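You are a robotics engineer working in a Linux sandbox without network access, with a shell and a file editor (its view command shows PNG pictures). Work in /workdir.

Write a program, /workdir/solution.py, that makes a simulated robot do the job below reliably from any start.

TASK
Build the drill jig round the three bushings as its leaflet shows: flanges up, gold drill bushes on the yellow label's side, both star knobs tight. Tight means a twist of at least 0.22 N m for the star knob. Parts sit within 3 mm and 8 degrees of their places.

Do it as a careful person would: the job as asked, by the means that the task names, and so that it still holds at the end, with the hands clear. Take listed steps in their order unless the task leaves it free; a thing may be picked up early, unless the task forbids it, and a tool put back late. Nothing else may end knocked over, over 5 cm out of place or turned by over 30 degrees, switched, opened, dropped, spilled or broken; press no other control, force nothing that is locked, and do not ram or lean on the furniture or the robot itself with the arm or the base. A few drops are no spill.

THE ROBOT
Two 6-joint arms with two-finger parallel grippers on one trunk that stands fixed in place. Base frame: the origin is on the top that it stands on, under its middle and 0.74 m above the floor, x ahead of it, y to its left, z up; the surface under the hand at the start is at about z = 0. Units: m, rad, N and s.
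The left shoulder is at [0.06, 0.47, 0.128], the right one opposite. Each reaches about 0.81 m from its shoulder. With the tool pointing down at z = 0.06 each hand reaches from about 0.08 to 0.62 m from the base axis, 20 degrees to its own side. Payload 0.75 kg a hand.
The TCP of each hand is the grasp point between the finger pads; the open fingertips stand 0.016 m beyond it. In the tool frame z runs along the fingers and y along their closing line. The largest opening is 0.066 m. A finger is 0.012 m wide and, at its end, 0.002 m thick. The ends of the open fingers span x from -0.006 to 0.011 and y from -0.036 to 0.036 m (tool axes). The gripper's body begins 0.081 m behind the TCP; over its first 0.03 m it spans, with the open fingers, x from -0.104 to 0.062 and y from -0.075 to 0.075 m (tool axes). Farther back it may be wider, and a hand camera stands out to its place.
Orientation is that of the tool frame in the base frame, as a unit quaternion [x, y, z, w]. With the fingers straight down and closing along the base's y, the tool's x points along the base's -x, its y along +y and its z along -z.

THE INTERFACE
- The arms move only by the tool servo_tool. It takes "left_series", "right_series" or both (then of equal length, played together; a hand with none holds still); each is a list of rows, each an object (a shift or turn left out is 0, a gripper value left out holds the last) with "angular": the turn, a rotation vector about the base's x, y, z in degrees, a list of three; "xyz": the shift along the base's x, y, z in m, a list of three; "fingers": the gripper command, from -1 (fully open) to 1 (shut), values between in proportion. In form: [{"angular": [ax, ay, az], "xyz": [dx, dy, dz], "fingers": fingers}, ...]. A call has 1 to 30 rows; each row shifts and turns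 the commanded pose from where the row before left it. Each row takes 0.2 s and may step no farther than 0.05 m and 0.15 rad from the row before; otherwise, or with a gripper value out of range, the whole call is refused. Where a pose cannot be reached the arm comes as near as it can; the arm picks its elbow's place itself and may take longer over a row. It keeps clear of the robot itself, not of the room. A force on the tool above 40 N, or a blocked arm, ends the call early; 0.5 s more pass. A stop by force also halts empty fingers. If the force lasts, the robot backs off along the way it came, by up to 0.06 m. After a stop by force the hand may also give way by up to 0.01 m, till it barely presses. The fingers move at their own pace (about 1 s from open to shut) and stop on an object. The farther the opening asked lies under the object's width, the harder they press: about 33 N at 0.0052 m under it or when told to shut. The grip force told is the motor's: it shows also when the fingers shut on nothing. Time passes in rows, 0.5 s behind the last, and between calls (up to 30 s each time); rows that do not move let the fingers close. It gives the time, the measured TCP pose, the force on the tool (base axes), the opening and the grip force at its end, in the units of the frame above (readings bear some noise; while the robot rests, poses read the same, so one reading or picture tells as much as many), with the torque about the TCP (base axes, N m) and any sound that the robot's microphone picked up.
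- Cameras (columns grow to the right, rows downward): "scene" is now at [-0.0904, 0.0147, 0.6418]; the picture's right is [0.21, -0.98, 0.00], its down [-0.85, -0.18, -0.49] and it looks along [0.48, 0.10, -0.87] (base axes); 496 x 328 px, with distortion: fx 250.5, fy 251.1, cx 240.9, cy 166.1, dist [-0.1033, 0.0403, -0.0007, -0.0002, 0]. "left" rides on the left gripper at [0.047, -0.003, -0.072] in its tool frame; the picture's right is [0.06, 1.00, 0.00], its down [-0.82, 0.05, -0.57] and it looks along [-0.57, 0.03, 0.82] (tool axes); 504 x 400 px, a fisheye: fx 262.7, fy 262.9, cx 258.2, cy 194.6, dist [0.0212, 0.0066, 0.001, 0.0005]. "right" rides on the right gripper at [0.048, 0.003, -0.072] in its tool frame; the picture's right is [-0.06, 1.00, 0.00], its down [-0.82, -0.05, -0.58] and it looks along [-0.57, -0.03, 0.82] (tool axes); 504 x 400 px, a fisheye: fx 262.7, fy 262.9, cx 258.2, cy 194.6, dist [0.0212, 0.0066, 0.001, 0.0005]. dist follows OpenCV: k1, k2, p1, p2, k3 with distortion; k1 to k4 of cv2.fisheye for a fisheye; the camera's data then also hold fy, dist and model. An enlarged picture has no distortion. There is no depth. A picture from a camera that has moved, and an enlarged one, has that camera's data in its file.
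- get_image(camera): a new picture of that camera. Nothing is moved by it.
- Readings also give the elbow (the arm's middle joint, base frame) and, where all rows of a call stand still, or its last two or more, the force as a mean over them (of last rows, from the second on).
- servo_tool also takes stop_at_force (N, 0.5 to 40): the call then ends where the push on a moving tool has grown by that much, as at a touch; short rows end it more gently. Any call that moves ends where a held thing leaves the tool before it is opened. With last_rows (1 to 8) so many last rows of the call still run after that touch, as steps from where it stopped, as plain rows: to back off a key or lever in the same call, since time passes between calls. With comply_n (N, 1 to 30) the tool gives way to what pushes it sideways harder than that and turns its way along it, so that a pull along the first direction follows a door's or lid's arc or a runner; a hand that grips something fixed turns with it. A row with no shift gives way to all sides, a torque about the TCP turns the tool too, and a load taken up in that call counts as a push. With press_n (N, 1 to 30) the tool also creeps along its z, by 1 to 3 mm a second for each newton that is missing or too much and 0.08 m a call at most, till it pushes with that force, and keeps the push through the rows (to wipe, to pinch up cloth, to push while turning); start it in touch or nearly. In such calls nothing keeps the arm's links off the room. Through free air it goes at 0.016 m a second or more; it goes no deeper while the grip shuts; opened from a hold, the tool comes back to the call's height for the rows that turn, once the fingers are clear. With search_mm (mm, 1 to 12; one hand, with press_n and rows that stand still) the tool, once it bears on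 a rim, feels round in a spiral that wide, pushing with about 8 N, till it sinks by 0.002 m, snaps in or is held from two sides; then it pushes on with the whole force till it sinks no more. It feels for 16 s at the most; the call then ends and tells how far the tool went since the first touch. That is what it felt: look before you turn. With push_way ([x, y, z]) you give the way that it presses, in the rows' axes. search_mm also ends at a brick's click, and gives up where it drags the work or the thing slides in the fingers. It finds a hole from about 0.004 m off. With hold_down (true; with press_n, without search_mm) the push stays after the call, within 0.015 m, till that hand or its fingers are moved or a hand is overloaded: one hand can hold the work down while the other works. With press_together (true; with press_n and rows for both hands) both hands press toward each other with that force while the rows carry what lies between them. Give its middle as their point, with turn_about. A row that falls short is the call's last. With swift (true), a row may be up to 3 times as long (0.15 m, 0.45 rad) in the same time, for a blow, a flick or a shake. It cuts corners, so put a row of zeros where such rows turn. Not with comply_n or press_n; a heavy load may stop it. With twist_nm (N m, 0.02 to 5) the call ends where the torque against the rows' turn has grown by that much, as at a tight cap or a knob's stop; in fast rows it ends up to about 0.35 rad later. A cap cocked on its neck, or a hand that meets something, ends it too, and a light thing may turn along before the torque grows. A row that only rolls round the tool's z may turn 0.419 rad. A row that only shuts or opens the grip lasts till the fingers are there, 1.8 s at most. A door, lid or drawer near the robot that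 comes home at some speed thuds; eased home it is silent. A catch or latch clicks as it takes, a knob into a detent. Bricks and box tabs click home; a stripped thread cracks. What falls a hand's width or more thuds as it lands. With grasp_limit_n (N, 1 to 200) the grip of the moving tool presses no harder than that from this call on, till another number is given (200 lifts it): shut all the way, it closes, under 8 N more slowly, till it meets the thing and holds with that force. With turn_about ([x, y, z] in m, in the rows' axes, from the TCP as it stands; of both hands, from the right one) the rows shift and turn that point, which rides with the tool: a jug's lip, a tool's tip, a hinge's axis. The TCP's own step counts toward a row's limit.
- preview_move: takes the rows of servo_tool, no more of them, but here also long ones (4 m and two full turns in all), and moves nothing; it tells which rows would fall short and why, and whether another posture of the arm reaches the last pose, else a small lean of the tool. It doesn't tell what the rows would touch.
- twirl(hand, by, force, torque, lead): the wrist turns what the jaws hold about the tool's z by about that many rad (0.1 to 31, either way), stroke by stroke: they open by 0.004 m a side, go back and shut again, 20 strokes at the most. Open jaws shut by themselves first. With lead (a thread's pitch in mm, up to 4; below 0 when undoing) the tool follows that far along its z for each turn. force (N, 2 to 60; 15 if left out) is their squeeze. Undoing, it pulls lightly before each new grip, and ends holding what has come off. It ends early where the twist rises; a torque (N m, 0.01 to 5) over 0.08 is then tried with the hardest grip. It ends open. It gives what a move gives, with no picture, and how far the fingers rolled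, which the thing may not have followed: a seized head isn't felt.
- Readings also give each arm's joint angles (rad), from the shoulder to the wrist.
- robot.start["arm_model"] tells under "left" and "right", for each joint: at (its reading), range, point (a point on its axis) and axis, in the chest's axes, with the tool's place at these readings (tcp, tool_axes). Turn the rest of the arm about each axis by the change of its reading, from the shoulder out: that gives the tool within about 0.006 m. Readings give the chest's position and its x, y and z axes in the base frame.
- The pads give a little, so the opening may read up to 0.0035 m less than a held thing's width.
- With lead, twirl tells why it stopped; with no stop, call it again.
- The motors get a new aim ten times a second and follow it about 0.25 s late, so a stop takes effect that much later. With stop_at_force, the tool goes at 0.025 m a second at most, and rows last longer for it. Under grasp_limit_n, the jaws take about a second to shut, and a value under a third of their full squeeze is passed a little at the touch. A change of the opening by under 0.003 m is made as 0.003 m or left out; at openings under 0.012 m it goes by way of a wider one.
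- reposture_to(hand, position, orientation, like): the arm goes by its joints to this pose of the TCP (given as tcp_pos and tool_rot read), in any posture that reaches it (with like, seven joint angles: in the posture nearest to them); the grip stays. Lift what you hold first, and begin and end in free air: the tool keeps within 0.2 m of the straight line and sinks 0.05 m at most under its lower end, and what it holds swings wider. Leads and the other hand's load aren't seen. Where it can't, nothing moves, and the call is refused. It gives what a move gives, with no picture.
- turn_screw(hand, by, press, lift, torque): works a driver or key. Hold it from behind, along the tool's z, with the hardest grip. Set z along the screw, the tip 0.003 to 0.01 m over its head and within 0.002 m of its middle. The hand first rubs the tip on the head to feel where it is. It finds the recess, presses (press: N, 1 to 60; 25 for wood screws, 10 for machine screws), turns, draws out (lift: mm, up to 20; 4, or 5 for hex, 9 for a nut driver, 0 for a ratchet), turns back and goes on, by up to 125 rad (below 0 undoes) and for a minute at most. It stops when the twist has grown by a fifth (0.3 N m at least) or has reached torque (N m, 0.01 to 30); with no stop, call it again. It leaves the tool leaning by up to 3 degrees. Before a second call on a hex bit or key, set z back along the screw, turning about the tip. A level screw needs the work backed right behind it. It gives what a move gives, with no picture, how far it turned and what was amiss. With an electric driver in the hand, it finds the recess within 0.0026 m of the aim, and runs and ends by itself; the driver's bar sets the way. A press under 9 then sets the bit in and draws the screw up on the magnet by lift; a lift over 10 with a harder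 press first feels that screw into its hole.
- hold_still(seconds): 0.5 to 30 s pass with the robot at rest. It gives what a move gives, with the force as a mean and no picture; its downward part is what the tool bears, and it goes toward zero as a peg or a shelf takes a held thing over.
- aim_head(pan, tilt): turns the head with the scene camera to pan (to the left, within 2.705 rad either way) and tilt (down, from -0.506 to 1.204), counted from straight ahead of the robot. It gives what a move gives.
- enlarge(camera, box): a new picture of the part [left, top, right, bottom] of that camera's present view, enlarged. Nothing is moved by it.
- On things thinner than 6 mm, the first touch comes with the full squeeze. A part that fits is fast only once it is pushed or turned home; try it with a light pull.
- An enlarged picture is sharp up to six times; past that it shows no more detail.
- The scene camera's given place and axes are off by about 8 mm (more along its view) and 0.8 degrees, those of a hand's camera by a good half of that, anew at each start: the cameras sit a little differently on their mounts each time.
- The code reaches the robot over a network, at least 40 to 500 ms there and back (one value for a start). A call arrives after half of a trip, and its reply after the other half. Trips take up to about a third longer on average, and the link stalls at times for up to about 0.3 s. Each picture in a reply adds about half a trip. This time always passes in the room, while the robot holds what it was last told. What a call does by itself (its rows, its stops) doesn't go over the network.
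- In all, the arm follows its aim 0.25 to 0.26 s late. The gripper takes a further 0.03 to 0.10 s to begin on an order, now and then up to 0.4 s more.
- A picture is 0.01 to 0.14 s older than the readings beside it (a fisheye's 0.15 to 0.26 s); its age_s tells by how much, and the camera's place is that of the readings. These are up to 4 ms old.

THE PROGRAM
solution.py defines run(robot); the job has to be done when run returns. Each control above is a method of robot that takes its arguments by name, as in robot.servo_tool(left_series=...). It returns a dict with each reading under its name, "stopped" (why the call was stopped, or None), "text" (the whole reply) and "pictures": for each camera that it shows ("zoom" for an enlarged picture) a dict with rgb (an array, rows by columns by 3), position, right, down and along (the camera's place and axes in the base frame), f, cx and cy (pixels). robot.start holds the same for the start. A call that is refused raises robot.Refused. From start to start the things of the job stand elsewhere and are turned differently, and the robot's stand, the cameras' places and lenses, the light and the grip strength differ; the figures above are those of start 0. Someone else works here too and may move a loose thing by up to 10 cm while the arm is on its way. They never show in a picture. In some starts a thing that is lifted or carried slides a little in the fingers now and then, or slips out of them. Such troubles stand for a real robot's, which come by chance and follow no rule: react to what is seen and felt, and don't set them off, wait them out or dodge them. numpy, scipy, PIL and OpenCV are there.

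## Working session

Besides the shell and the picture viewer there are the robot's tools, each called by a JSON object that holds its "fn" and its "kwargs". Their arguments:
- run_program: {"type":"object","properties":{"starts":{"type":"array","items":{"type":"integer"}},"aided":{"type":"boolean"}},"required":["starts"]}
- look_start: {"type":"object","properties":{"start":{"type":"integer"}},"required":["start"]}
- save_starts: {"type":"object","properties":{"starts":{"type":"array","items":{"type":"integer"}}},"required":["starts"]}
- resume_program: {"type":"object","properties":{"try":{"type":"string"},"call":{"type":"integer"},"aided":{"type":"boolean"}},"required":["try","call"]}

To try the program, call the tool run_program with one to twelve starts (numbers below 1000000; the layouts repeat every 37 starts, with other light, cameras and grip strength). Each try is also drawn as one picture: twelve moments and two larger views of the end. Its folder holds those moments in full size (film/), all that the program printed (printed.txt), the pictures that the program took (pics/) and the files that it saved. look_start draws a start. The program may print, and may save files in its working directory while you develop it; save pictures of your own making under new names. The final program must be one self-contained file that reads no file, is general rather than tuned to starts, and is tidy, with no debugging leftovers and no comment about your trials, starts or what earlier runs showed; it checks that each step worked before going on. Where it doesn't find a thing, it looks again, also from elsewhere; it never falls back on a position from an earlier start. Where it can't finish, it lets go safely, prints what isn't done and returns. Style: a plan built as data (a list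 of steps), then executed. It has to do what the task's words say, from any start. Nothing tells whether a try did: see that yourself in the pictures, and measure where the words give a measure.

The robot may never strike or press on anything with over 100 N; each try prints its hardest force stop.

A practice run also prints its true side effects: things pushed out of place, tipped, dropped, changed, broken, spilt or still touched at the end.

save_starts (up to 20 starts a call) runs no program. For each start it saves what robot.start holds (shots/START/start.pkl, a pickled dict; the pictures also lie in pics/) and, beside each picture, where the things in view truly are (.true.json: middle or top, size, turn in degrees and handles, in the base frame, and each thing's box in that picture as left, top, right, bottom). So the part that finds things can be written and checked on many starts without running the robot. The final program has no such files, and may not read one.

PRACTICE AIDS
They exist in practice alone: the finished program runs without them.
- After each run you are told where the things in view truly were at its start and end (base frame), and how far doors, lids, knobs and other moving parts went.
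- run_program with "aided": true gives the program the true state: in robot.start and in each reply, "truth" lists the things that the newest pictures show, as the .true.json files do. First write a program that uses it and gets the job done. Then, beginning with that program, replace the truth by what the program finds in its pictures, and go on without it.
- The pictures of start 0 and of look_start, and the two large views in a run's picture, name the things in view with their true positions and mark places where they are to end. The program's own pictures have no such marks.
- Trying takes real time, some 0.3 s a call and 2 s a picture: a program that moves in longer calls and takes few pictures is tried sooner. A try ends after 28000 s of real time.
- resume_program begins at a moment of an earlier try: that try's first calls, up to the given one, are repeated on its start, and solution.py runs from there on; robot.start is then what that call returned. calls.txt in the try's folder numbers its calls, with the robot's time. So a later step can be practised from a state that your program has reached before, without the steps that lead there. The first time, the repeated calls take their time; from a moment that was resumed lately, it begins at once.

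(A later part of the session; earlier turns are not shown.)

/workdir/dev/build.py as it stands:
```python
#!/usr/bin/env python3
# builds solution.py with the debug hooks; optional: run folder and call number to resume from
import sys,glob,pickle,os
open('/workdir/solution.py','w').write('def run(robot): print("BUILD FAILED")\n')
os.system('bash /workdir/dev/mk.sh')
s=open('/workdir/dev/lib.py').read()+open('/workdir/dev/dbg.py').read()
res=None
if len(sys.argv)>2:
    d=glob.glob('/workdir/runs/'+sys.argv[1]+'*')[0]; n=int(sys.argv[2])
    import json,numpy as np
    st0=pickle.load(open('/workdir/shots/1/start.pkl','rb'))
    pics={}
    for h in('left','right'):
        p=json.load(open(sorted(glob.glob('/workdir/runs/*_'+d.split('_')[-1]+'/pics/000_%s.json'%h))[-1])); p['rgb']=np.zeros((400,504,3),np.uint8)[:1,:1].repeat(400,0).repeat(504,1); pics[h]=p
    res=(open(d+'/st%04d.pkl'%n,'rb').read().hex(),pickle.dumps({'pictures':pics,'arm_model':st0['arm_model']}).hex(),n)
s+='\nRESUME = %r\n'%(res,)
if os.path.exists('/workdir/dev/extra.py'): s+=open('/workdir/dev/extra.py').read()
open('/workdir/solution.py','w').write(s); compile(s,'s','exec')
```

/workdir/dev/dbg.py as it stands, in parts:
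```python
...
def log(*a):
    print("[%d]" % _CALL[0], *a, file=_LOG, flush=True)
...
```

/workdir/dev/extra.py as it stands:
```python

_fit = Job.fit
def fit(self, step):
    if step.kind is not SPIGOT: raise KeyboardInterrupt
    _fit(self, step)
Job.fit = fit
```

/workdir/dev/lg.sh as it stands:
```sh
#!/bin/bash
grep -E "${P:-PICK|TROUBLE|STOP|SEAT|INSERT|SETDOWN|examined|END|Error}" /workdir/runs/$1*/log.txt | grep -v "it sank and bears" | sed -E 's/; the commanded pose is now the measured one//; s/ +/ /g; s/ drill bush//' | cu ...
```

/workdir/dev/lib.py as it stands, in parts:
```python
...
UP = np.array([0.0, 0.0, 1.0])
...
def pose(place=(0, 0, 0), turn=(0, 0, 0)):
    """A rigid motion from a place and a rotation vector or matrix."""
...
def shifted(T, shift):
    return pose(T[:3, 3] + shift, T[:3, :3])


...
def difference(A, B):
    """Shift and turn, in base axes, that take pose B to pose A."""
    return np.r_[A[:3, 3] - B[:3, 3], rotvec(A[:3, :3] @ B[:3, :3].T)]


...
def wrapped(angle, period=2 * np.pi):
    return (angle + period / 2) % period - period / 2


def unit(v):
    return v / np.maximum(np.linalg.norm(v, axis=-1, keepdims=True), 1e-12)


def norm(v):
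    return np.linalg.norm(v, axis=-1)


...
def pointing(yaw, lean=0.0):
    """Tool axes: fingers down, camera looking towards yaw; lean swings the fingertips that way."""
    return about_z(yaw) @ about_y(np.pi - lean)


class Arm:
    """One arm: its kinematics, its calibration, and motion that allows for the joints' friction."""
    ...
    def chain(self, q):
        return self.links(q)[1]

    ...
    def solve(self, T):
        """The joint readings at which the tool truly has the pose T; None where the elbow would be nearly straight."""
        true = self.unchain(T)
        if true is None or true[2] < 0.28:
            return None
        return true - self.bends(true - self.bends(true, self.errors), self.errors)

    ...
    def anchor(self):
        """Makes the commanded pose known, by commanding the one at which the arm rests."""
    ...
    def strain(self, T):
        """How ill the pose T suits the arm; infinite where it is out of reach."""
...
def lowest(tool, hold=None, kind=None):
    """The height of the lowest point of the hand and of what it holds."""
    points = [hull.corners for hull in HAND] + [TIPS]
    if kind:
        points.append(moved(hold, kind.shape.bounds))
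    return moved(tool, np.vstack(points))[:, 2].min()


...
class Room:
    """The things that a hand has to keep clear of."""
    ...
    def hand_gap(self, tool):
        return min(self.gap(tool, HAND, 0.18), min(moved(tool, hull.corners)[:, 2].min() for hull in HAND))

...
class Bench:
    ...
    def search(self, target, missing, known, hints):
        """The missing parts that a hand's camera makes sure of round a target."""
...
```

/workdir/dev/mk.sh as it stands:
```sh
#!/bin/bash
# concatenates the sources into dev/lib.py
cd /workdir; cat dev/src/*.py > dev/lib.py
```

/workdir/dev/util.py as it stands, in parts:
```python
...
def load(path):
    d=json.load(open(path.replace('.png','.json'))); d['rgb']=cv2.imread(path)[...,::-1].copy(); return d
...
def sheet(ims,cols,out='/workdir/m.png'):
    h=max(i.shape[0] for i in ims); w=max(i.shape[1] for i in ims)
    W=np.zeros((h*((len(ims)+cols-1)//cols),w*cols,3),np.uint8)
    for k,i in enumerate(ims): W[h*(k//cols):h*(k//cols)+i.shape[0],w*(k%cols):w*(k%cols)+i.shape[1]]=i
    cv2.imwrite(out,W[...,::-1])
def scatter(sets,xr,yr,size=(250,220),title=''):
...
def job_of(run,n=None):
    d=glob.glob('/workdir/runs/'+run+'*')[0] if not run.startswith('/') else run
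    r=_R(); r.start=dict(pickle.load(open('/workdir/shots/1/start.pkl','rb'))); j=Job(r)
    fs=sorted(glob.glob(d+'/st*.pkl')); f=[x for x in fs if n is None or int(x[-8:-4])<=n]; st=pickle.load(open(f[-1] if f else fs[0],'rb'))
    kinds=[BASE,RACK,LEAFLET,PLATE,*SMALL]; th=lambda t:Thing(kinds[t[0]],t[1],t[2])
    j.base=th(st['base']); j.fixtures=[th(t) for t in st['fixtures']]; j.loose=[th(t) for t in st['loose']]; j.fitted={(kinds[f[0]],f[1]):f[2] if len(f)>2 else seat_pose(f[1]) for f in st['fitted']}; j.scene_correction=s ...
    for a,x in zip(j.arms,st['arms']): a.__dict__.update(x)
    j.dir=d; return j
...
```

```bash
cd /workdir/dev; export OMP_NUM_THREADS=1; (for a in "PILLAR 90" "BUSHING 69" "BUSHING 180" "SPIGOT 180" "SPIGOT 0" "BUSHING 0" "WASHER 0"; do python3 p2.py $a 20; done) > a.txt 2>&1 & (for a in "KNOB 64" "KNOB 180" "GOLD 90" "BLACK 90" "BLACK 180" "PILLAR 0" "KNOB 0"; do python3 p2.py $a 20; done) > b.txt 2>&1; wait; cat a.txt b.txt | cut -c1-120 | grep -v "^   "; grep -h "^   " a.txt b.txt | cut -c1-70 | head -50
```

```text
pillar 90 bad 0 of 20 set-downs [ 0 13  7]
bushing 69 bad 1 of 20 set-downs [ 0 15  4]
bushing 180 bad 0 of 20 set-downs [ 0  0 20]
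spigot 180 bad 0 of 20 set-downs [ 0  0 20]
spigot 0 bad 0 of 20 set-downs [17  3]
bushing 0 bad 0 of 20 set-downs [19  1]
washer 0 bad 0 of 20 set-downs [17  3]
star knob 64 bad 2 of 20 set-downs [ 0 16  2]
star knob 180 bad 3 of 20 set-downs [ 0  0 17]
gold drill bush 90 bad 3 of 20 set-downs [ 0  5 12]
black drill bush 90 bad 0 of 20 set-downs [ 0  9 11]
black drill bush 180 bad 0 of 20 set-downs [ 0  0 20]
pillar 0 bad 0 of 20 set-downs [17  3]
star knob 0 bad 2 of 20 set-downs [ 6 12]
   12 5 [433. -10.] 7s no bushing can be reached
   6 12 [529. -78.] 3s no star knob can be reached
   15 11 [ 651. -243.] 2s no star knob can be reached
   6 12 [529. -78.] 5s no star knob can be reached
   14 8 [ 437. -214.] 8s no star knob can be reached
   15 11 [ 651. -243.] 3s no star knob can be reached
   6 12 [ 452. -109.] 3s no gold drill bush can be reached
   9 17 [ 200. -379.] 2s no gold drill bush can be reached
   18 14 [ 340. -203.] 6s no gold drill bush can be reached
   6 12 [529. -78.] 0s no star knob can be reached
   15 11 [ 651. -243.] 0s no star knob can be reached
```

```bash
cd /workdir/dev; cat >> extra.py <<'EOF'
PATIENCE = 7
EOF
python3 build.py 030_start8 88 && echo built
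```

```text
built
```

{"fn": "resume_program", "kwargs": {"try": "030_start8", "call": 88}}

```text
start 8: the program ran to its end; ended at 343 s after 88 calls; force stops 0; side effects: none; picture: runs/032_start8/film.png
truly, at the start (base frame, m): jig base middle [0.285, 0.03, 0.045], turned -90.0 degrees; locating spigot middle [0.073, -0.341, 0.022], turned 88.0 degrees; undrilled bushing middle [0.241, 0.483, 0.013], turned 167.0 degrees; gold drill bush middle [0.094, -0.159, 0.011], turned -58.0 degrees; black drill bush middle [0.101, 0.081, 0.007], turned 120.0 degrees; locating spigot middle [0.357, 0.045, 0.022], turned 100.0 degrees; undrilled bushing middle [0.376, 0.363, 0.013], turned 33.0 degrees; gold drill bush middle [0.237, -0.381, 0.011], turned -70.0 degrees; black drill bush middle [0.367, -0.335, 0.011], turned 160.0 degrees; locating spigot middle [0.368, -0.154, 0.022], turned 157.0 degrees; undrilled bushing middle [-0.001, 0.301, 0.013], turned -13.0 degrees; gold drill bush middle [0.421, -0.059, 0.011], turned -32.0 degrees; black drill bush middle [0.132, -0.269, 0.011], turned 36.0 degrees; bush plate middle [0.152, 0.026, 0.006], turned -103.0 degrees; spacer pillar middle [0.046, 0.184, 0.018], turned 60.0 degrees; slotted washer middle [0.392, 0.264, 0.005], turned -7.0 degrees
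truly, at the end (base frame, m): jig base middle [0.285, 0.03, 0.045], turned -90.0 degrees; locating spigot middle [0.285, -0.032, 0.032], turned 150.0 degrees; undrilled bushing middle [0.241, 0.483, 0.013], turned 167.0 degrees; gold drill bush middle [0.094, -0.159, 0.011], turned -58.0 degrees; black drill bush middle [0.101, 0.081, 0.007], turned 120.0 degrees; locating spigot middle [0.285, 0.092, 0.032], turned 85.0 degrees; undrilled bushing middle [0.376, 0.363, 0.013], turned 33.0 degrees; gold drill bush middle [0.237, -0.381, 0.011], turned -70.0 degrees; black drill bush middle [0.367, -0.335, 0.011], turned 160.0 degrees; locating spigot middle [0.285, 0.03, 0.032], turned 34.0 degrees; undrilled bushing middle [-0.001, 0.301, 0.013], turned -13.0 degrees; gold drill bush middle [0.421, -0.059, 0.011], turned -32.0 degrees; black drill bush middle [0.132, -0.269, 0.011], turned 36.0 degrees; bush plate middle [0.152, 0.026, 0.006], turned -103.0 degrees; spacer pillar middle [0.046, 0.184, 0.018], turned 60.0 degrees; slotted washer middle [0.392, 0.264, 0.005], turned -7.0 degrees
Trying again: the spigot is not where it was.
EXC KeyboardInterrupt()
fitted 3 tight 0 real 135 s
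```

```bash
cd /workdir/dev; ./lg.sh 032
```

```text
[88] PICK t=0 right spigot at [ 363. -155. 22.] pitch 0 lean 0.00 yaw -45 -> [280. 31. 10.] cost 0.86 open 32
[93] examined spigot [ 350. -147. 22.] 0 0.58 -> 0.00
[93] TROUBLE the spigot is not where it was
[110] examined spigot [ 424. -171. 13.] 103 0.55 -> 0.66
[110] PICK t=233 right spigot at [ 424. -171. 13.] pitch 103 lean 0.00 yaw -17 -> [345. -55. 17.] cost 0.19 open 32
[114] examined spigot [ 425. -170. 13.] 103 0.66 -> 0.56
[119] SETDOWN
[129] PICK t=272 left spigot at [360. -38. 12.] pitch 103 lean 0.94 yaw 45 -> [200. -20. 0.] cost 8.24 open 32
[134] examined spigot [359. -37. 10.] 103 0.66 -> 0.79
[140] SETDOWN
[148] PICK t=309 left spigot at [200. -20. 22.] pitch 0 lean 0.00 yaw 45 -> [280. 31. 10.] cost 0.48 open 32
[152] examined spigot [201. -19. 23.] 0 0.66 -> 0.92
[171] INSERT True [ 0. 0. 10.] at [ 0.69 0.41 10.56] tilt [0.24 0.47] yaw -30.1 F [-1. 2. 11.]
[176] SEAT spigot 0.89 [ 0.61 0.7 -0.56] -0.1
[176] END fitted 3 real 135 s
```

```bash
cd /workdir/dev; rm extra.py; python3 build.py && tail -1 ../solution.py
```

```text
RESUME = None
```

{"fn": "run_program", "kwargs": {"starts": [0,8,3,7,9,12]}}

```text
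start 0: the program ran to its end; ended at 1826 s after 1057 calls; force stops 0; side effects: none; picture: runs/033_start0/film.png
truly, at the start (base frame, m): jig base middle [0.335, 0.08, 0.045], turned -90.0 degrees; locating spigot middle [0.482, -0.067, 0.022], turned -71.0 degrees; undrilled bushing middle [0.101, 0.212, 0.013], turned -152.0 degrees; gold drill bush middle [0.401, -0.213, 0.011], turned -147.0 degrees; black drill bush middle [0.405, 0.095, 0.011], turned 27.0 degrees; locating spigot middle [0.129, -0.224, 0.022], turned 64.0 degrees; undrilled bushing middle [0.451, 0.329, 0.013], turned 155.0 degrees; gold drill bush middle [0.231, 0.071, 0.023], turned -71.0 degrees; black drill bush middle [0.261, -0.289, 0.011], turned -100.0 degrees; locating spigot middle [0.334, -0.093, 0.022], turned -45.0 degrees; undrilled bushing middle [0.342, 0.343, 0.013], turned -154.0 degrees; gold drill bush middle [0.412, 0.039, 0.011], turned 133.0 degrees; black drill bush middle [0.256, -0.003, 0.023], turned 153.0 degrees; bush plate middle [0.237, 0.077, 0.006], turned -93.0 degrees; spacer pillar middle [0.489, 0.256, 0.018], turned 70.0 degrees; slotted washer middle [0.432, 0.012, 0.005], turned 34.0 degrees
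truly, at the end (base frame, m): jig base middle [0.335, 0.08, 0.045], turned -90.0 degrees; gold drill bush middle [0.317, 0.018, 0.072], turned -102.0 degrees; black drill bush middle [0.353, 0.141, 0.072], turned -62.0 degrees; gold drill bush middle [0.317, 0.141, 0.072], turned -59.0 degrees; black drill bush middle [0.353, 0.018, 0.072], turned -103.0 degrees; gold drill bush middle [0.317, 0.079, 0.072], turned 102.0 degrees; black drill bush middle [0.353, 0.08, 0.072], turned 153.0 degrees; bush plate middle [0.335, 0.08, 0.066], turned -90.0 degrees; spacer pillar middle [0.335, -0.035, 0.042], turned -29.0 degrees; slotted washer middle [0.336, 0.195, 0.077], turned -90.0 degrees; slotted washer middle [0.336, -0.036, 0.077], turned -91.0 degrees; star knob middle [0.335, 0.195, 0.094], turned 89.0 degrees; star knob middle [0.335, -0.035, 0.094], turned 90.0 degrees; bush block middle [0.295, -0.2, 0.011], turned -90.0 degrees; vee block middle [0.63, 0.52, 0.023], turned -80.0 degrees; vee block middle [0.645, 0.605, 0.023], turned -97.0 degrees
Trying again: the fingers missed the spigot.
Trying again: the left arm was stopped in row 8 (left hand): the held thing left the tool; the commanded pose is now the measured one.
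Trying again: the left arm was stopped in row 6 (left hand): the held thing left the tool; the commanded pose is now the measured one.
Trying again: the pillar is not where it was.
Trying again: the pillar is not where it was.
Trying again: the pillar is not where it was.
Trying again: the pillar is not where it was.
Trying again: the pillar is not where it was.
Trying again: no pillar can be reached.
fitted 19 tight 2 real 2114 s

start 8: the program ran to its end; ended at 1567 s after 913 calls; force stops 7, the hardest at 49 N; side effects: none; picture: runs/033_start8/film.png
truly, at the start (base frame, m): jig base middle [0.285, 0.03, 0.045], turned -90.0 degrees; locating spigot middle [0.073, -0.341, 0.022], turned 88.0 degrees; undrilled bushing middle [0.241, 0.483, 0.013], turned 167.0 degrees; gold drill bush middle [0.094, -0.159, 0.011], turned -58.0 degrees; black drill bush middle [0.101, 0.081, 0.007], turned 120.0 degrees; locating spigot middle [0.357, 0.045, 0.022], turned 100.0 degrees; undrilled bushing middle [0.376, 0.363, 0.013], turned 33.0 degrees; gold drill bush middle [0.237, -0.381, 0.011], turned -70.0 degrees; black drill bush middle [0.367, -0.335, 0.011], turned 160.0 degrees; locating spigot middle [0.368, -0.154, 0.022], turned 157.0 degrees; undrilled bushing middle [-0.001, 0.301, 0.013], turned -13.0 degrees; gold drill bush middle [0.421, -0.059, 0.011], turned -32.0 degrees; black drill bush middle [0.132, -0.269, 0.011], turned 36.0 degrees; bush plate middle [0.152, 0.026, 0.006], turned -103.0 degrees; spacer pillar middle [0.046, 0.184, 0.018], turned 60.0 degrees; slotted washer middle [0.392, 0.264, 0.005], turned -7.0 degrees
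truly, at the end (base frame, m): jig base middle [0.285, 0.03, 0.045], turned -90.0 degrees; gold drill bush middle [0.267, -0.032, 0.072], turned -89.0 degrees; black drill bush middle [0.108, 0.08, 0.008], turned -90.0 degrees; gold drill bush middle [0.267, 0.03, 0.072], turned -86.0 degrees; black drill bush middle [0.303, 0.03, 0.072], turned -111.0 degrees; undrilled bushing middle [0.285, 0.092, 0.047], turned 1.0 degrees; gold drill bush middle [0.266, 0.092, 0.072], turned -24.0 degrees; black drill bush middle [0.303, -0.032, 0.072], turned 97.0 degrees; bush plate middle [0.285, 0.03, 0.066], turned -90.0 degrees; spacer pillar middle [0.285, -0.085, 0.042], turned -135.0 degrees; slotted washer middle [0.285, 0.145, 0.077], turned -91.0 degrees; slotted washer middle [0.285, -0.086, 0.077], turned -92.0 degrees; star knob middle [0.285, -0.085, 0.094], turned 152.0 degrees; star knob middle [0.285, 0.145, 0.094], turned -88.0 degrees; bush block middle [0.245, -0.25, 0.011], turned -90.0 degrees; vee block middle [0.58, 0.47, 0.023], turned -80.0 degrees
Trying again: the fingers missed the spigot.
Trying again: the left arm was stopped in row 5 (left hand): the force on the tool passed its limit at 47 N (the readings are from after the stop); the commanded pose is now the measured one.
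Trying again: the left arm was stopped in row 4 (left hand): the force on the tool passed its limit at 49 N (the readings are from after the stop); the commanded pose is now the measured one.
Trying again: the left arm was stopped in row 5 (left hand): the force on the tool passed its limit at 47 N (the readings are from after the stop); the commanded pose is now the measured one.
Trying again: the left arm was stopped in row 4 (left hand): the force on the tool passed its limit at 49 N (the readings are from after the stop); the commanded pose is now the measured one.
Trying again: the left arm was stopped in row 5 (left hand): the force on the tool passed its limit at 47 N (the readings are from after the stop); the commanded pose is now the measured one.
Trying again: the left arm was stopped in row 4 (left hand): the force on the tool passed its limit at 45 N (the readings are from after the stop); the commanded pose is now the measured one.
Trying again: the left arm was stopped in row 4 (left hand): the force on the tool passed its limit at 48 N (the readings are from after the stop); the commanded pose is now the measured one.
Not done: fit black drill bush (1 of 3).
fitted 18 tight 2 real 1784 s

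start 3: the program ran to its end; ended at 663 s after 346 calls; force stops 0; side effects: none; picture: runs/033_start3/film.png
truly, at the start (base frame, m): jig base middle [0.285, 0.08, 0.045], turned -90.0 degrees; locating spigot middle [0.446, -0.217, 0.022], turned 118.0 degrees; undrilled bushing middle [0.202, 0.385, 0.013], turned 127.0 degrees; gold drill bush middle [0.112, -0.017, 0.011], turned -91.0 degrees; black drill bush middle [0.179, 0.0, 0.011], turned -18.0 degrees; locating spigot middle [0.426, 0.037, 0.022], turned 66.0 degrees; undrilled bushing middle [0.285, 0.341, 0.013], turned -127.0 degrees; gold drill bush middle [0.243, -0.087, 0.011], turned -34.0 degrees; black drill bush middle [0.139, -0.132, 0.011], turned 18.0 degrees; locating spigot middle [0.211, -0.334, 0.022], turned 44.0 degrees; undrilled bushing middle [0.211, 0.464, 0.013], turned -17.0 degrees; gold drill bush middle [0.161, 0.063, 0.023], turned 169.0 degrees; black drill bush middle [0.152, -0.223, 0.011], turned -149.0 degrees; bush plate middle [0.166, 0.179, 0.006], turned -105.0 degrees; spacer pillar middle [0.4, 0.309, 0.018], turned -161.0 degrees; slotted washer middle [0.378, 0.245, 0.005], turned 176.0 degrees
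truly, at the end (base frame, m): jig base middle [0.285, 0.08, 0.045], turned -90.0 degrees; locating spigot middle [0.285, 0.08, 0.032], turned -151.0 degrees; undrilled bushing middle [0.204, 0.396, 0.018], turned 144.0 degrees; gold drill bush middle [0.112, -0.017, 0.011], turned -91.0 degrees; black drill bush middle [0.179, 0.0, 0.011], turned -18.0 degrees; locating spigot middle [0.285, 0.142, 0.032], turned 137.0 degrees; undrilled bushing middle [0.285, 0.142, 0.047], turned -171.0 degrees; gold drill bush middle [0.243, -0.087, 0.011], turned -34.0 degrees; black drill bush middle [0.139, -0.132, 0.011], turned 18.0 degrees; locating spigot middle [0.285, 0.018, 0.032], turned 90.0 degrees; undrilled bushing middle [0.285, 0.018, 0.047], turned 32.0 degrees; gold drill bush middle [0.161, 0.063, 0.023], turned 169.0 degrees; black drill bush middle [0.152, -0.223, 0.011], turned -149.0 degrees; bush plate middle [0.166, 0.179, 0.006], turned -105.0 degrees; spacer pillar middle [0.4, 0.309, 0.018], turned -161.0 degrees; slotted washer middle [0.378, 0.245, 0.005], turned 176.0 degrees
Trying again: the left arm was stopped in row 6 (left hand): the held thing left the tool; the commanded pose is now the measured one.
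Trying again: the fingers met something at the bushing.
Trying again: the left arm did not arrive.
Trying again: the fingers met something at the bushing.
Trying again: the left arm did not arrive.
Trying again: the left arm did not arrive.
Trying again: the left arm did not arrive.
Trying again: the left arm did not arrive.
Trying again: the left arm did not arrive.
Trying again: the left arm did not arrive.
Trying again: the left arm did not arrive.
Trying again: the left arm did not arrive.
Not done: fit bushing (1 of 3).
Not done: fit pillar (2 of 2).
Not done: fit plate (1 of 1).
Not done: fit washer (2 of 2).
Not done: fit star knob (2 of 2).
Not done: tighten star knob (2 of 2).
Not done: fit gold drill bush (3 of 3).
Not done: fit black drill bush (3 of 3).
fitted 5 tight 0 real 699 s

start 7: the program ran to its end; ended at 1215 s after 687 calls; force stops 0; side effects: none; picture: runs/033_start7/film.png
truly, at the start (base frame, m): jig base middle [0.335, 0.08, 0.045], turned -90.0 degrees; locating spigot middle [0.465, 0.025, 0.022], turned -161.0 degrees; undrilled bushing middle [0.436, 0.227, 0.013], turned 27.0 degrees; gold drill bush middle [0.175, -0.227, 0.011], turned -91.0 degrees; black drill bush middle [0.429, -0.22, 0.011], turned 87.0 degrees; locating spigot middle [0.136, -0.248, 0.022], turned 19.0 degrees; undrilled bushing middle [0.499, 0.383, 0.013], turned 45.0 degrees; gold drill bush middle [0.379, -0.343, 0.011], turned -74.0 degrees; black drill bush middle [0.403, -0.305, 0.011], turned 78.0 degrees; locating spigot middle [0.399, -0.092, 0.022], turned -69.0 degrees; undrilled bushing middle [0.327, 0.272, 0.013], turned 11.0 degrees; gold drill bush middle [0.466, -0.264, 0.011], turned -106.0 degrees; black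 drill bush middle [0.176, 0.041, 0.023], turned 110.0 degrees; bush plate middle [0.2, 0.118, 0.006], turned -96.0 degrees; spacer pillar middle [0.225, 0.384, 0.018], turned -55.0 degrees; slotted washer middle [0.36, 0.366, 0.005], turned -5.0 degrees
truly, at the end (base frame, m): jig base middle [0.335, 0.08, 0.045], turned -90.0 degrees; gold drill bush middle [0.317, 0.018, 0.072], turned -90.0 degrees; black drill bush middle [0.353, 0.018, 0.072], turned 131.0 degrees; undrilled bushing middle [0.335, 0.08, 0.047], turned -1.0 degrees; gold drill bush middle [0.317, 0.08, 0.072], turned -166.0 degrees; black drill bush middle [0.353, 0.08, 0.072], turned -161.0 degrees; gold drill bush middle [0.317, 0.141, 0.072], turned 74.0 degrees; black drill bush middle [0.353, 0.141, 0.072], turned 125.0 degrees; bush plate middle [0.335, 0.08, 0.066], turned -90.0 degrees; slotted washer middle [0.335, 0.195, 0.077], turned -89.0 degrees; spacer pillar middle [0.335, -0.035, 0.042], turned 117.0 degrees; slotted washer middle [0.335, -0.035, 0.077], turned -89.0 degrees; star knob middle [0.335, 0.195, 0.094], turned -149.0 degrees; star knob middle [0.335, -0.035, 0.094], turned 31.0 degrees; bush block middle [0.295, -0.2, 0.011], turned -90.0 degrees; vee block middle [0.63, 0.52, 0.023], turned -80.0 degrees
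fitted 19 tight 2 real 1513 s

start 9: the program ran to its end; ended at 885 s after 615 calls; force stops 0; side effects: none; picture: runs/033_start9/film.png
truly, at the start (base frame, m): jig base middle [0.407, -0.148, 0.045], turned -97.0 degrees; locating spigot middle [0.164, -0.178, 0.022], turned 15.0 degrees; undrilled bushing middle [0.383, 0.212, 0.013], turned 112.0 degrees; gold drill bush middle [0.49, -0.463, 0.011], turned 133.0 degrees; black drill bush middle [0.279, -0.141, 0.011], turned 89.0 degrees; locating spigot middle [0.498, -0.335, 0.022], turned -41.0 degrees; undrilled bushing middle [0.212, 0.105, 0.013], turned 36.0 degrees; gold drill bush middle [0.139, -0.354, 0.011], turned 56.0 degrees; black drill bush middle [0.364, -0.489, 0.011], turned 84.0 degrees; locating spigot middle [0.453, -0.391, 0.022], turned -29.0 degrees; undrilled bushing middle [0.197, 0.319, 0.013], turned 13.0 degrees; gold drill bush middle [0.375, -0.537, 0.011], turned -35.0 degrees; black drill bush middle [0.166, -0.235, 0.007], turned 80.0 degrees; bush plate middle [0.225, -0.12, 0.006], turned -90.0 degrees; spacer pillar middle [0.289, -0.032, 0.018], turned -7.0 degrees; slotted washer middle [0.145, 0.02, 0.005], turned -164.0 degrees
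truly, at the end (base frame, m): jig base middle [0.407, -0.148, 0.045], turned -97.0 degrees; locating spigot middle [0.399, -0.21, 0.032], turned -6.0 degrees; gold drill bush middle [0.49, -0.463, 0.011], turned 133.0 degrees; black drill bush middle [0.279, -0.141, 0.011], turned 89.0 degrees; locating spigot middle [0.407, -0.148, 0.032], turned -18.0 degrees; gold drill bush middle [0.139, -0.354, 0.011], turned 56.0 degrees; black drill bush middle [0.364, -0.489, 0.011], turned 84.0 degrees; locating spigot middle [0.414, -0.086, 0.032], turned -111.0 degrees; gold drill bush middle [0.375, -0.537, 0.011], turned -35.0 degrees; black drill bush middle [0.166, -0.235, 0.007], turned 80.0 degrees; bush plate middle [0.407, -0.148, 0.067], turned -97.0 degrees; spacer pillar middle [0.393, -0.262, 0.042], turned -24.0 degrees; slotted washer middle [0.393, -0.263, 0.077], turned -98.0 degrees; spacer pillar middle [0.421, -0.034, 0.042], turned 43.0 degrees; slotted washer middle [0.421, -0.034, 0.077], turned -97.0 degrees; star knob middle [0.32, -0.582, 0.013], turned 152.0 degrees
Trying again: the right arm was stopped in row 6 (right hand): the held thing left the tool; the commanded pose is now the measured one.
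Trying again: no star knob can be reached.
Trying again: the star knob is not where it was.
Trying again: no star knob can be reached.
Trying again: no star knob can be reached.
Trying again: no star knob can be reached.
Trying again: no star knob can be reached.
Trying again: no star knob can be reached.
Trying again: no star knob can be reached.
Trying again: no star knob can be reached.
Trying again: no star knob can be reached.
Trying again: no star knob can be reached.
Trying again: no star knob can be reached.
Not done: fit star knob (1 of 2).
Not done: tighten star knob (2 of 2).
Not done: fit gold drill bush (3 of 3).
Not done: fit black drill bush (3 of 3).
fitted 12 tight 0 real 1069 s

start 12: the program ran to its end; ended at 772 s after 418 calls; force stops 0; side effects: none; picture: runs/033_start12/film.png
truly, at the start (base frame, m): jig base middle [0.394, 0.047, 0.045], turned -71.0 degrees; locating spigot middle [0.192, -0.111, 0.022], turned 95.0 degrees; undrilled bushing middle [0.065, 0.131, 0.013], turned 101.0 degrees; gold drill bush middle [0.462, -0.214, 0.011], turned -13.0 degrees; black drill bush middle [0.188, 0.053, 0.011], turned -128.0 degrees; locating spigot middle [0.198, -0.352, 0.022], turned -22.0 degrees; undrilled bushing middle [0.178, 0.215, 0.013], turned -157.0 degrees; gold drill bush middle [0.25, 0.105, 0.023], turned 35.0 degrees; black drill bush middle [0.395, -0.333, 0.011], turned -29.0 degrees; locating spigot middle [0.136, -0.042, 0.022], turned -88.0 degrees; undrilled bushing middle [0.315, 0.34, 0.013], turned -103.0 degrees; gold drill bush middle [0.401, -0.173, 0.007], turned -90.0 degrees; black drill bush middle [0.289, -0.3, 0.011], turned -10.0 degrees; bush plate middle [0.26, 0.074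, 0.006], turned -91.0 degrees; spacer pillar middle [0.48, 0.292, 0.018], turned -125.0 degrees; slotted washer middle [0.177, 0.078, 0.005], turned 106.0 degrees
truly, at the end (base frame, m): jig base middle [0.394, 0.047, 0.045], turned -71.0 degrees; locating spigot middle [0.414, -0.012, 0.032], turned 85.0 degrees; undrilled bushing middle [0.394, 0.046, 0.047], turned 105.0 degrees; gold drill bush middle [0.462, -0.214, 0.011], turned -13.0 degrees; black drill bush middle [0.188, 0.053, 0.011], turned -128.0 degrees; locating spigot middle [0.394, 0.047, 0.032], turned 118.0 degrees; undrilled bushing middle [0.373, 0.106, 0.047], turned -152.0 degrees; black drill bush middle [0.395, -0.333, 0.011], turned -29.0 degrees; locating spigot middle [0.373, 0.106, 0.032], turned -55.0 degrees; undrilled bushing middle [0.414, -0.012, 0.047], turned -160.0 degrees; gold drill bush middle [0.401, -0.173, 0.007], turned -90.0 degrees; black drill bush middle [0.289, -0.3, 0.011], turned -10.0 degrees; bush plate middle [0.394, 0.047, 0.067], turned -71.0 degrees; spacer pillar middle [0.432, -0.062, 0.042], turned 164.0 degrees; slotted washer middle [0.177, 0.078, 0.005], turned 106.0 degrees; slotted washer middle [0.195, 0.542, 0.005], turned -153.0 degrees
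Trying again: the fingers met something at the washer.
Trying again: the fingers met something at the washer.
Trying again: the fingers met something at the washer.
Trying again: the left arm did not arrive.
Trying again: the left arm did not arrive.
Trying again: the left arm did not arrive.
Trying again: the left arm did not arrive.
Trying again: the left arm did not arrive.
Trying again: the left arm did not arrive.
Trying again: the left arm did not arrive.
Trying again: the left arm did not arrive.
Trying again: the left arm did not arrive.
Trying again: the left arm did not arrive.
Trying again: the left arm did not arrive.
Not done: fit washer (2 of 2).
Not done: fit star knob (2 of 2).
Not done: tighten star knob (2 of 2).
Not done: fit gold drill bush (3 of 3).
Not done: fit black drill bush (3 of 3).
fitted 9 tight 0 real 800 s
```

```bash
cd /workdir/dev; cat > seg.sh <<'EOF'
#!/bin/bash
# seg.sh run from to [pattern-to-drop]
awk -v a=$2 -v b=$3 -F'[][]' '$2>=a && $2<=b' /workdir/runs/$1*/log.txt | grep -vE "${4:-STATE|guesses|LOOSE|see survey}" | sed -E 's/; the commanded pose is now the measured one//; s/ +/ /g; s/ drill bush//' | cut -c1-${W:-170} | head -${N:-45}
EOF
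chmod +x seg.sh; P="PICK|TROUBLE" N=30 ./lg.sh 033_start3 | tail -26 | head -14; P="PICK|TROUBLE" ./lg.sh 033_start12 | tail -22 | head -10
```

```text
[53] PICK t=143 right spigot at [ 212. -335. 22.] pitch 0 lean 0.00 yaw -120 -> [281. 22. 10.] cost 0.61 open 32
[78] PICK t=182 left spigot at [421. 42. 22.] pitch 0 lean -0.25 yaw -0 -> [279. 145. 10.] cost 0.83 open 32
[104] PICK t=225 right spigot at [ 445. -213. 22.] pitch 0 lean -0.25 yaw -45 -> [280. 85. 10.] cost 1.21 open 32
[129] PICK t=267 left bushing at [276. 344. 13.] pitch 0 lean 0.00 yaw 135 -> [279. 146. 34.] cost 0.33 open 60
[154] PICK t=309 left bushing at [193. 387. 13.] pitch 0 lean -0.25 yaw 150 -> [280. 24. 34.] cost 0.81 open 60
[163] TROUBLE the left arm was stopped in row 6 (left hand): the held thing left the tool
[187] PICK t=364 left bushing at [201. 466. 13.] pitch 0 lean -0.25 yaw 180 -> [280. 24. 34.] cost 0.92 open 60
[213] PICK t=410 left bushing at [193. 397. 20.] pitch 69 lean -0.72 yaw -113 -> [300. 320. 0.] cost 5.08 open 53
[219] TROUBLE the fingers met something at the bushing
[244] PICK t=465 left bushing at [194. 398. 20.] pitch 69 lean 0.82 yaw 67 -> [300. 320. 0.] cost 5.24 open 60
[247] TROUBLE the left arm did not arrive
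[271] PICK t=528 left bushing at [193. 398. 19.] pitch 69 lean 0.82 yaw 67 -> [300. 320. 0.] cost 7.37 open 60
[279] TROUBLE the fingers met something at the bushing
[302] PICK t=596 left bushing at [194. 398. 19.] pitch 69 lean -0.72 yaw -113 -> [300. 320. 0.] cost 6.80 open 60
[258] PICK t=509 left gold at [249. 105. 23.] pitch 0 lean 0.00 yaw 120 -> [160. 160. 0.] cost 0.09 open 31
[277] PICK t=549 left plate at [260. 74. 6.] pitch 0 lean 0.00 yaw 89 -> [394. 47. 60.] cost 0.50 open 66
[313] PICK t=601 left washer at [194. 543. 4.] pitch 0 lean -0.25 yaw 163 -> [356. 157. 72.] cost 1.49 open 50
[319] TROUBLE the fingers met something at the washer
[333] PICK t=623 left washer at [193. 543. 4.] pitch 0 lean -0.25 yaw 162 -> [320. 440. 0.] cost 2.18 open 50
[339] TROUBLE the fingers met something at the washer
[353] PICK t=655 left washer at [193. 543. 4.] pitch 0 lean 0.50 yaw -18 -> [356. 157. 72.] cost 3.01 open 50
[360] TROUBLE the fingers met something at the washer
[366] TROUBLE the left arm did not arrive
[370] TROUBLE the left arm did not arrive
```

```bash
cd /workdir/dev; ./seg.sh 033_start12 313 323; ./seg.sh 033_start12 357 371; echo; ./seg.sh 033_start3 213 221;  ./seg.sh 033_start3 244 249; ./seg.sh 033_start3 275 279;  ./seg.sh 033_start3 302 315
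```

```text
[313] see sight_seat sup 0.82 n 345 d [-1.68 0.6 -1.76] [-0.08 0.3 0.02]
[313] see sight_seat sup 0.91 n 193 d [ 0.19 -0.19 -0.49] [-0.07 -0.1 -0.08]
[313] SEAT plate 0.91 [ 0.24 0.12 -0.49] -0.1
[313] PICK t=601 left washer at [194. 543. 4.] pitch 0 lean -0.25 yaw 163 -> [356. 157. 72.] cost 1.49 open 50
[314] spread 50.0 -> 49.8 0.0
[316] move z 75.9 err [ 0.24 -0.46 -1.57] [0.23 0.45 0.44] F [-0. -1. 3.]
[317] see examine sup 0.82 n 345 d [ 2.25 1.56 -0.11] [-0.05 0.15 8.67]
[317] examined washer [196. 544. 6.] 0 0.78 -> 0.82
[318] move z 43.8 err [ 0.49 0.26 -0.5 ] [-0.17 0.2 0.07] F [-0. 0. 2.]
[319] servo_tool STOP: None ["left hand out of reach, approached as far as the arm can: row 2 (row 2: the arm would meet the robot's body; short by 0.003 m and 0.0 rad)"]
[319] move z 19.6 err [ 5.3 -1.88 19.22] [-0.18 0.24 0.05] F [1. 0. 4.]
[319] TROUBLE the fingers met something at the washer
[320] spread 61.8 -> 61.7 0.0
[322] spread 66.0 -> 65.8 0.0
[323] spread 66.0 -> 65.9 0.1
[357] move z 73.0 err [-16.38 -4.4 9.07] [-1.16 -0.14 -0.06] F [ 1. -1. 3.]
[358] see examine sup 0.71 n 323 d [ 5.54 -0.3 -2.22] [ 0. -0.7 8.71]
[358] examined washer [199. 543. 4.] 0 0.77 -> 0.71
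[359] move z 42.1 err [-9.26 -5.49 10.78] [-1.22 -1.39 0.24] F [ 1. -1. 3.]
[360] move z 20.2 err [-4.39 -6.55 16.19] [-1.23 -2.31 0.01] F [ 1. -1. 3.]
[360] TROUBLE the fingers met something at the washer
[361] spread 61.8 -> 61.7 0.0
[363] spread 66.0 -> 65.8 0.1
[364] spread 66.0 -> 65.9 0.0
[366] TROUBLE the left arm did not arrive
[366] q [ 0.02 -0.18 1.7 -0.08 1.62 0.04] wanted [ 0.02 -0.29 1.79 -0.04 1.64 -0.01] err [32.83 7.95 -4.6 41.7 5.28 60.4 ]
[367] spread 66.0 -> 65.8 0.2
[368] spread 66.0 -> 65.9 0.0
[370] TROUBLE the left arm did not arrive
[370] q [-0. -0.23 1.9 -0.08 1.45 0.04] wanted [ 0.02 -0.29 1.79 -0.04 1.64 -0.01] err [ 21.86 13.2 -49.44 39.57 -20.59 66.57]
[371] spread 66.0 -> 65.8 0.0

[213] see sight_seat sup 0.91 n 460 d [ 0.25 0.01 -0.09] [-0.05 -0.02 -0.04]
[213] SEAT bushing 0.91 [-0.01 0.25 -0.1 ] -0.0
[213] PICK t=410 left bushing at [193. 397. 20.] pitch 69 lean -0.72 yaw -113 -> [300. 320. 0.] cost 5.08 open 53
[214] spread 53.0 -> 54.8 0.0
[216] move z 75.0 err [0.37 0.65 0.62] [-0.47 0.06 -0.12] F [1. 0. 3.]
[217] see examine sup 0.58 n 363 d [-0.54 1.33 -5.78] [ 0.43 -0.24 8.82]
[217] examined bushing [193. 399. 17.] 69 0.76 -> 0.58
[218] move z 45.0 err [0.13 1.98 1.9 ] [-0.04 0.27 0.28] F [1. 1. 2.]
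[219] servo_tool STOP: None ["left hand out of reach, approached as far as the arm can: row 1 (row 1: the arm would meet the robot's body; short by 0.008 m and 0.0 rad)"]
[219] move z 26.2 err [ 6.7 16.9 20.6] [-0.05 0.33 0.37] F [ 0. -0. 2.]
[219] TROUBLE the fingers met something at the bushing
[220] spread 66.0 -> 65.9 0.1
[244] see examine sup 0.36 n 60 d [ 1.21 3.04 -4. ] [-0.04 -0. 16.94]
[244] examined gold [107. -15. 6.] 90 0.34 -> 0.36
[244] PICK t=465 left bushing at [194. 398. 20.] pitch 69 lean 0.82 yaw 67 -> [300. 320. 0.] cost 5.24 open 60
[245] spread 60.0 -> 59.6 0.1
[247] TROUBLE the left arm did not arrive
[247] q [-0.44 -0.25 2.35 0.41 1.69 -2.46] wanted [-0.47 -0.24 2.35 0.48 1.65 -2.52] err [-12.75 1.87 1.95 53.61 84.69 -37.19]
[248] spread 66.0 -> 65.9 0.1
[249] spread 66.0 -> 65.9 0.1
[276] move z 73.1 err [0.72 1. 1.09] [-0.19 0.21 0.06] F [ 1. -0. 4.]
[277] see examine sup 0.93 n 489 d [ 1.94 1.21 -2.62] [ 0.16 -0.07 10.96]
[277] examined bushing [195. 399. 18.] 69 0.80 -> 0.93
[278] move z 48.6 err [1.62 2.42 3.14] [-0.14 0.01 -0.15] F [1. 2. 2.]
[279] servo_tool STOP: None ["left hand out of reach, approached as far as the arm can: row 1 (row 1: the arm would meet the robot's body; short by 0.008 m and 0.0 rad)"]
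[279] move z 31.5 err [ 8.33 19.24 20.12] [-0.14 0.08 -0.19] F [0. 2. 2.]
[279] TROUBLE the fingers met something at the bushing
[302] see examine sup 0.79 n 127 d [ 0.26 -1.52 1.37] [ 0.26 0.07 -0. ]
[302] examined gold [109. -18. 14.] 0 0.57 -> 0.79
[302] PICK t=596 left bushing at [194. 398. 19.] pitch 69 lean -0.72 yaw -113 -> [300. 320. 0.] cost 6.80 open 60
[303] spread 60.0 -> 59.6 0.0
[306] TROUBLE the left arm did not arrive
[306] q [-0.4 -0.31 2.37 0.38 1.62 0.71] wanted [-0.43 -0.29 2.37 0.45 1.58 0.66] err [-14.11 2.9 2.3 55.75 67.03 -50.07]
[307] spread 66.0 -> 65.9 0.0
[308] spread 66.0 -> 65.9 0.1
[310] TROUBLE the left arm did not arrive
[310] q [ 0.12 -0.32 1.87 -0.03 1.55 0.12] wanted [ 0.02 -0.29 1.77 0. 1.59 0.05] err [-13.08 -17.87 -21.78 37.48 21.05 -30. ]
[311] spread 66.0 -> 65.9 0.1
[312] spread 66.0 -> 65.9 0.0
[314] TROUBLE the left arm did not arrive
[314] q [ 0.12 -0.32 1.88 -0.04 1.54 0.12] wanted [ 0.02 -0.29 1.77 0. 1.59 0.05] err [-12.75 -18.2 -22.93 39.09 20.89 -30.2 ]
[315] spread 66.0 -> 65.9 0.1
```

```bash
cd /workdir/dev; bash mk.sh; cat lib.py > ../solution.py; cat >> ../solution.py <<'EOF'

import pickle, re
def run(robot):
    rng = np.random.default_rng(1); out = []
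    arms = [Arm(robot, s) for s in ("left", "right")]
    for arm in arms:
        arm.anchor()
    n = 0
    while n < 500:
        arm = arms[n % 2]; sg = np.sign(arm.shoulder[1])
        bearing = np.radians(rng.uniform(-125, 50)) * sg; z = rng.choice([0.018, 0.03, 0.045, 0.08, 0.14])
        R = pointing(rng.uniform(-np.pi, np.pi), rng.choice([0, 0, 0, .25, -.25, .5, -.5, .85, -.7]))
        poses = [pose((*(arm.shoulder[:2] + r * np.array([np.cos(bearing), np.sin(bearing)])), z), R) for r in np.arange(0.29, 0.075, -0.01)]
        qs = []
        for T in poses:
            if arm.strain(T) == np.inf or (qs and np.abs(arm.solve(T) - qs[-1]).max() > 0.5): break
            qs.append(arm.solve(T))
        if len(qs) < 8 or lowest(poses[0]) < 0: continue
        high = arm.solve(shifted(poses[0], UP * (0.2 - z)))
        if high is None: continue
        way = [arm.aim + (high - arm.aim) * t for t in np.linspace(0, 1, 8)] + qs
        Ts = [arm.chain(q) for q in way]
        rows = [{"xyz": list(difference(b, a)[:3]), "angular": list(np.degrees(difference(b, a)[3:]))} for a, b in zip(Ts, Ts[1:])]
        try: text = robot.preview_move(**{arm.side + "_series": rows})["text"]
        except robot.Refused as e: text = "REFUSED " + str(e)
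        out.append((arm.side, Ts[8:], qs, text)); n += 1
    pickle.dump(out, open("probe.pkl", "wb"))
EOF
python3 -c "compile(open('/workdir/solution.py').read(),'s','exec'); print('ok')"
```

```text
ok
```

{"fn": "run_program", "kwargs": {"starts": [12]}}

```text
start 12: the program ran to its end; ended at 156 s after 502 calls; force stops 0; side effects: none; picture: runs/034_start12/film.png
truly, at the start (base frame, m): jig base middle [0.394, 0.047, 0.045], turned -71.0 degrees; locating spigot middle [0.192, -0.111, 0.022], turned 95.0 degrees; undrilled bushing middle [0.065, 0.131, 0.013], turned 101.0 degrees; gold drill bush middle [0.462, -0.214, 0.011], turned -13.0 degrees; black drill bush middle [0.188, 0.053, 0.011], turned -128.0 degrees; locating spigot middle [0.198, -0.352, 0.022], turned -22.0 degrees; undrilled bushing middle [0.178, 0.215, 0.013], turned -157.0 degrees; gold drill bush middle [0.25, 0.105, 0.023], turned 35.0 degrees; black drill bush middle [0.395, -0.333, 0.011], turned -29.0 degrees; locating spigot middle [0.136, -0.042, 0.022], turned -88.0 degrees; undrilled bushing middle [0.315, 0.34, 0.013], turned -103.0 degrees; gold drill bush middle [0.401, -0.173, 0.007], turned -90.0 degrees; black drill bush middle [0.289, -0.3, 0.011], turned -10.0 degrees; bush plate middle [0.26, 0.074, 0.006], turned -91.0 degrees; spacer pillar middle [0.48, 0.292, 0.018], turned -125.0 degrees; slotted washer middle [0.177, 0.078, 0.005], turned 106.0 degrees
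truly, at the end (base frame, m): jig base middle [0.394, 0.047, 0.045], turned -71.0 degrees; locating spigot middle [0.192, -0.111, 0.022], turned 95.0 degrees; undrilled bushing middle [0.065, 0.131, 0.013], turned 101.0 degrees; gold drill bush middle [0.462, -0.214, 0.011], turned -13.0 degrees; black drill bush middle [0.188, 0.053, 0.011], turned -128.0 degrees; locating spigot middle [0.198, -0.352, 0.022], turned -22.0 degrees; undrilled bushing middle [0.178, 0.215, 0.013], turned -157.0 degrees; gold drill bush middle [0.25, 0.105, 0.023], turned 35.0 degrees; black drill bush middle [0.395, -0.333, 0.011], turned -29.0 degrees; locating spigot middle [0.136, -0.042, 0.022], turned -88.0 degrees; undrilled bushing middle [0.315, 0.34, 0.013], turned -103.0 degrees; gold drill bush middle [0.401, -0.173, 0.007], turned -90.0 degrees; black drill bush middle [0.289, -0.3, 0.011], turned -10.0 degrees; bush plate middle [0.26, 0.074, 0.006], turned -91.0 degrees; spacer pillar middle [0.48, 0.292, 0.018], turned -125.0 degrees; slotted washer middle [0.177, 0.078, 0.005], turned 106.0 degrees
```

```bash
cd /workdir/dev; python3 - <<'EOF'
import pickle,glob,re,collections
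o=pickle.load(open(glob.glob('/workdir/runs/034*/probe.pkl')[0],'rb'))
for x in o[:4]: print(len(x[1]),x[3][:600]); print()
print(collections.Counter(m for x in o for m in set(re.findall(r'row \d+: ([^;]+);',x[3]))))
EOF
```

```text
22 left hand would fall short: row 21, 22, 23, 24, 25, 26, 27, 28, 29 (row 21: the arm would meet the robot's body; short by 0.005 m and 0.0 rad; no clear posture reaches the last pose from here)

21 right hand would fall short: row 23, 24, 25, 26, 27, 28 (row 23: the arm would meet the robot's body; short by 0.01 m and 0.0 rad; no clear posture reaches the last pose from here)

16 left hand would fall short: row 19, 20, 21, 22, 23 (row 19: the arm would meet the robot's body; short by 0.006 m and 0.0 rad; no clear posture reaches the last pose from here; it does with the tool turned by [-0.227, 0.122, -0.052] rad about the base axes)

11 every row is in reach

Counter({"the arm would meet the robot's body": 358})
```

```bash
cd /workdir/dev; cat > k1.py <<'EOF'
from util import *
import re
o=pickle.load(open(glob.glob('/workdir/runs/034*/probe.pkl')[0],'rb'))
j=job_of('033_start12'); A={a.side:a for a in j.arms}
for a in j.arms: a.errors*=0
room=Room([],j.arms); B=[]; OK=[]
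for side,Ts,qs,text in o:
    a=A[side]; m=re.search(r"\(row (\d+): the arm would meet the robot's body; short by ([\d.]+)",text)
    if not m:
        if 'every row' in text: OK+=[(a,T) for T in Ts]
        continue
    k=int(m[1])-8
    if k<1: continue
    OK+=[(a,T) for T in Ts[:k]]
    T=Ts[k]; u=unit((T[:3,3]-a.shoulder)*[1,1,0]); B.append((a,shifted(T,u*min(float(m[2]),.01))))
def feats(a,T):
    d=T[:3,3]-a.shoulder; sg=np.sign(a.shoulder[1]); b=np.arctan2(d[1],d[0]); lean=-np.arcsin(T[2,0])
    return norm(d[:2])*1e3,np.degrees(b*sg),np.degrees(wrapped(np.arctan2(-T[1,0],-T[0,0])-b))*sg,lean,T[2,3]*1e3,room.hand_gap(T)*1e3,a.solve(T)[2]
if __name__=='__main__':
    F=np.array([feats(*b) for b in B]); print(len(F))
    ims=[]
    col=lambda z:[(255,0,0),(255,150,0),(0,160,0),(0,0,255),(0,0,0)][int(np.argmin(np.abs(np.array([18,30,45,80,140])-z)))]
    for lean in (0,.25,-.25,.5,-.5,None):
        s=F[np.abs(np.abs(F[:,3])-0.78)<.1] if lean is None else F[np.abs(F[:,3]+lean)<.02]
        ims.append(scatter([((r[2],r[0]),col(r[4])) for r in s],(-180,180),(60,300),(420,300),'lean %s r vs yaw'%lean))
    s=F[np.abs(F[:,3])<.02]
    ims.append(scatter([((r[1],r[0]),col(r[4])) for r in s],(-130,60),(60,300),(420,300),'r vs bearing'))
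    ims.append(scatter([((r[2],r[5]),col(r[4])) for r in F],(-180,180),(-20,40),(420,300),'gap vs yaw'))
    ims.append(scatter([((r[6],r[0]),col(r[4])) for r in F],(1.5,3.2),(60,300),(420,300),'r vs q2'))
    sheet(ims,3)
EOF
python3 k1.py
```

```text
349
```

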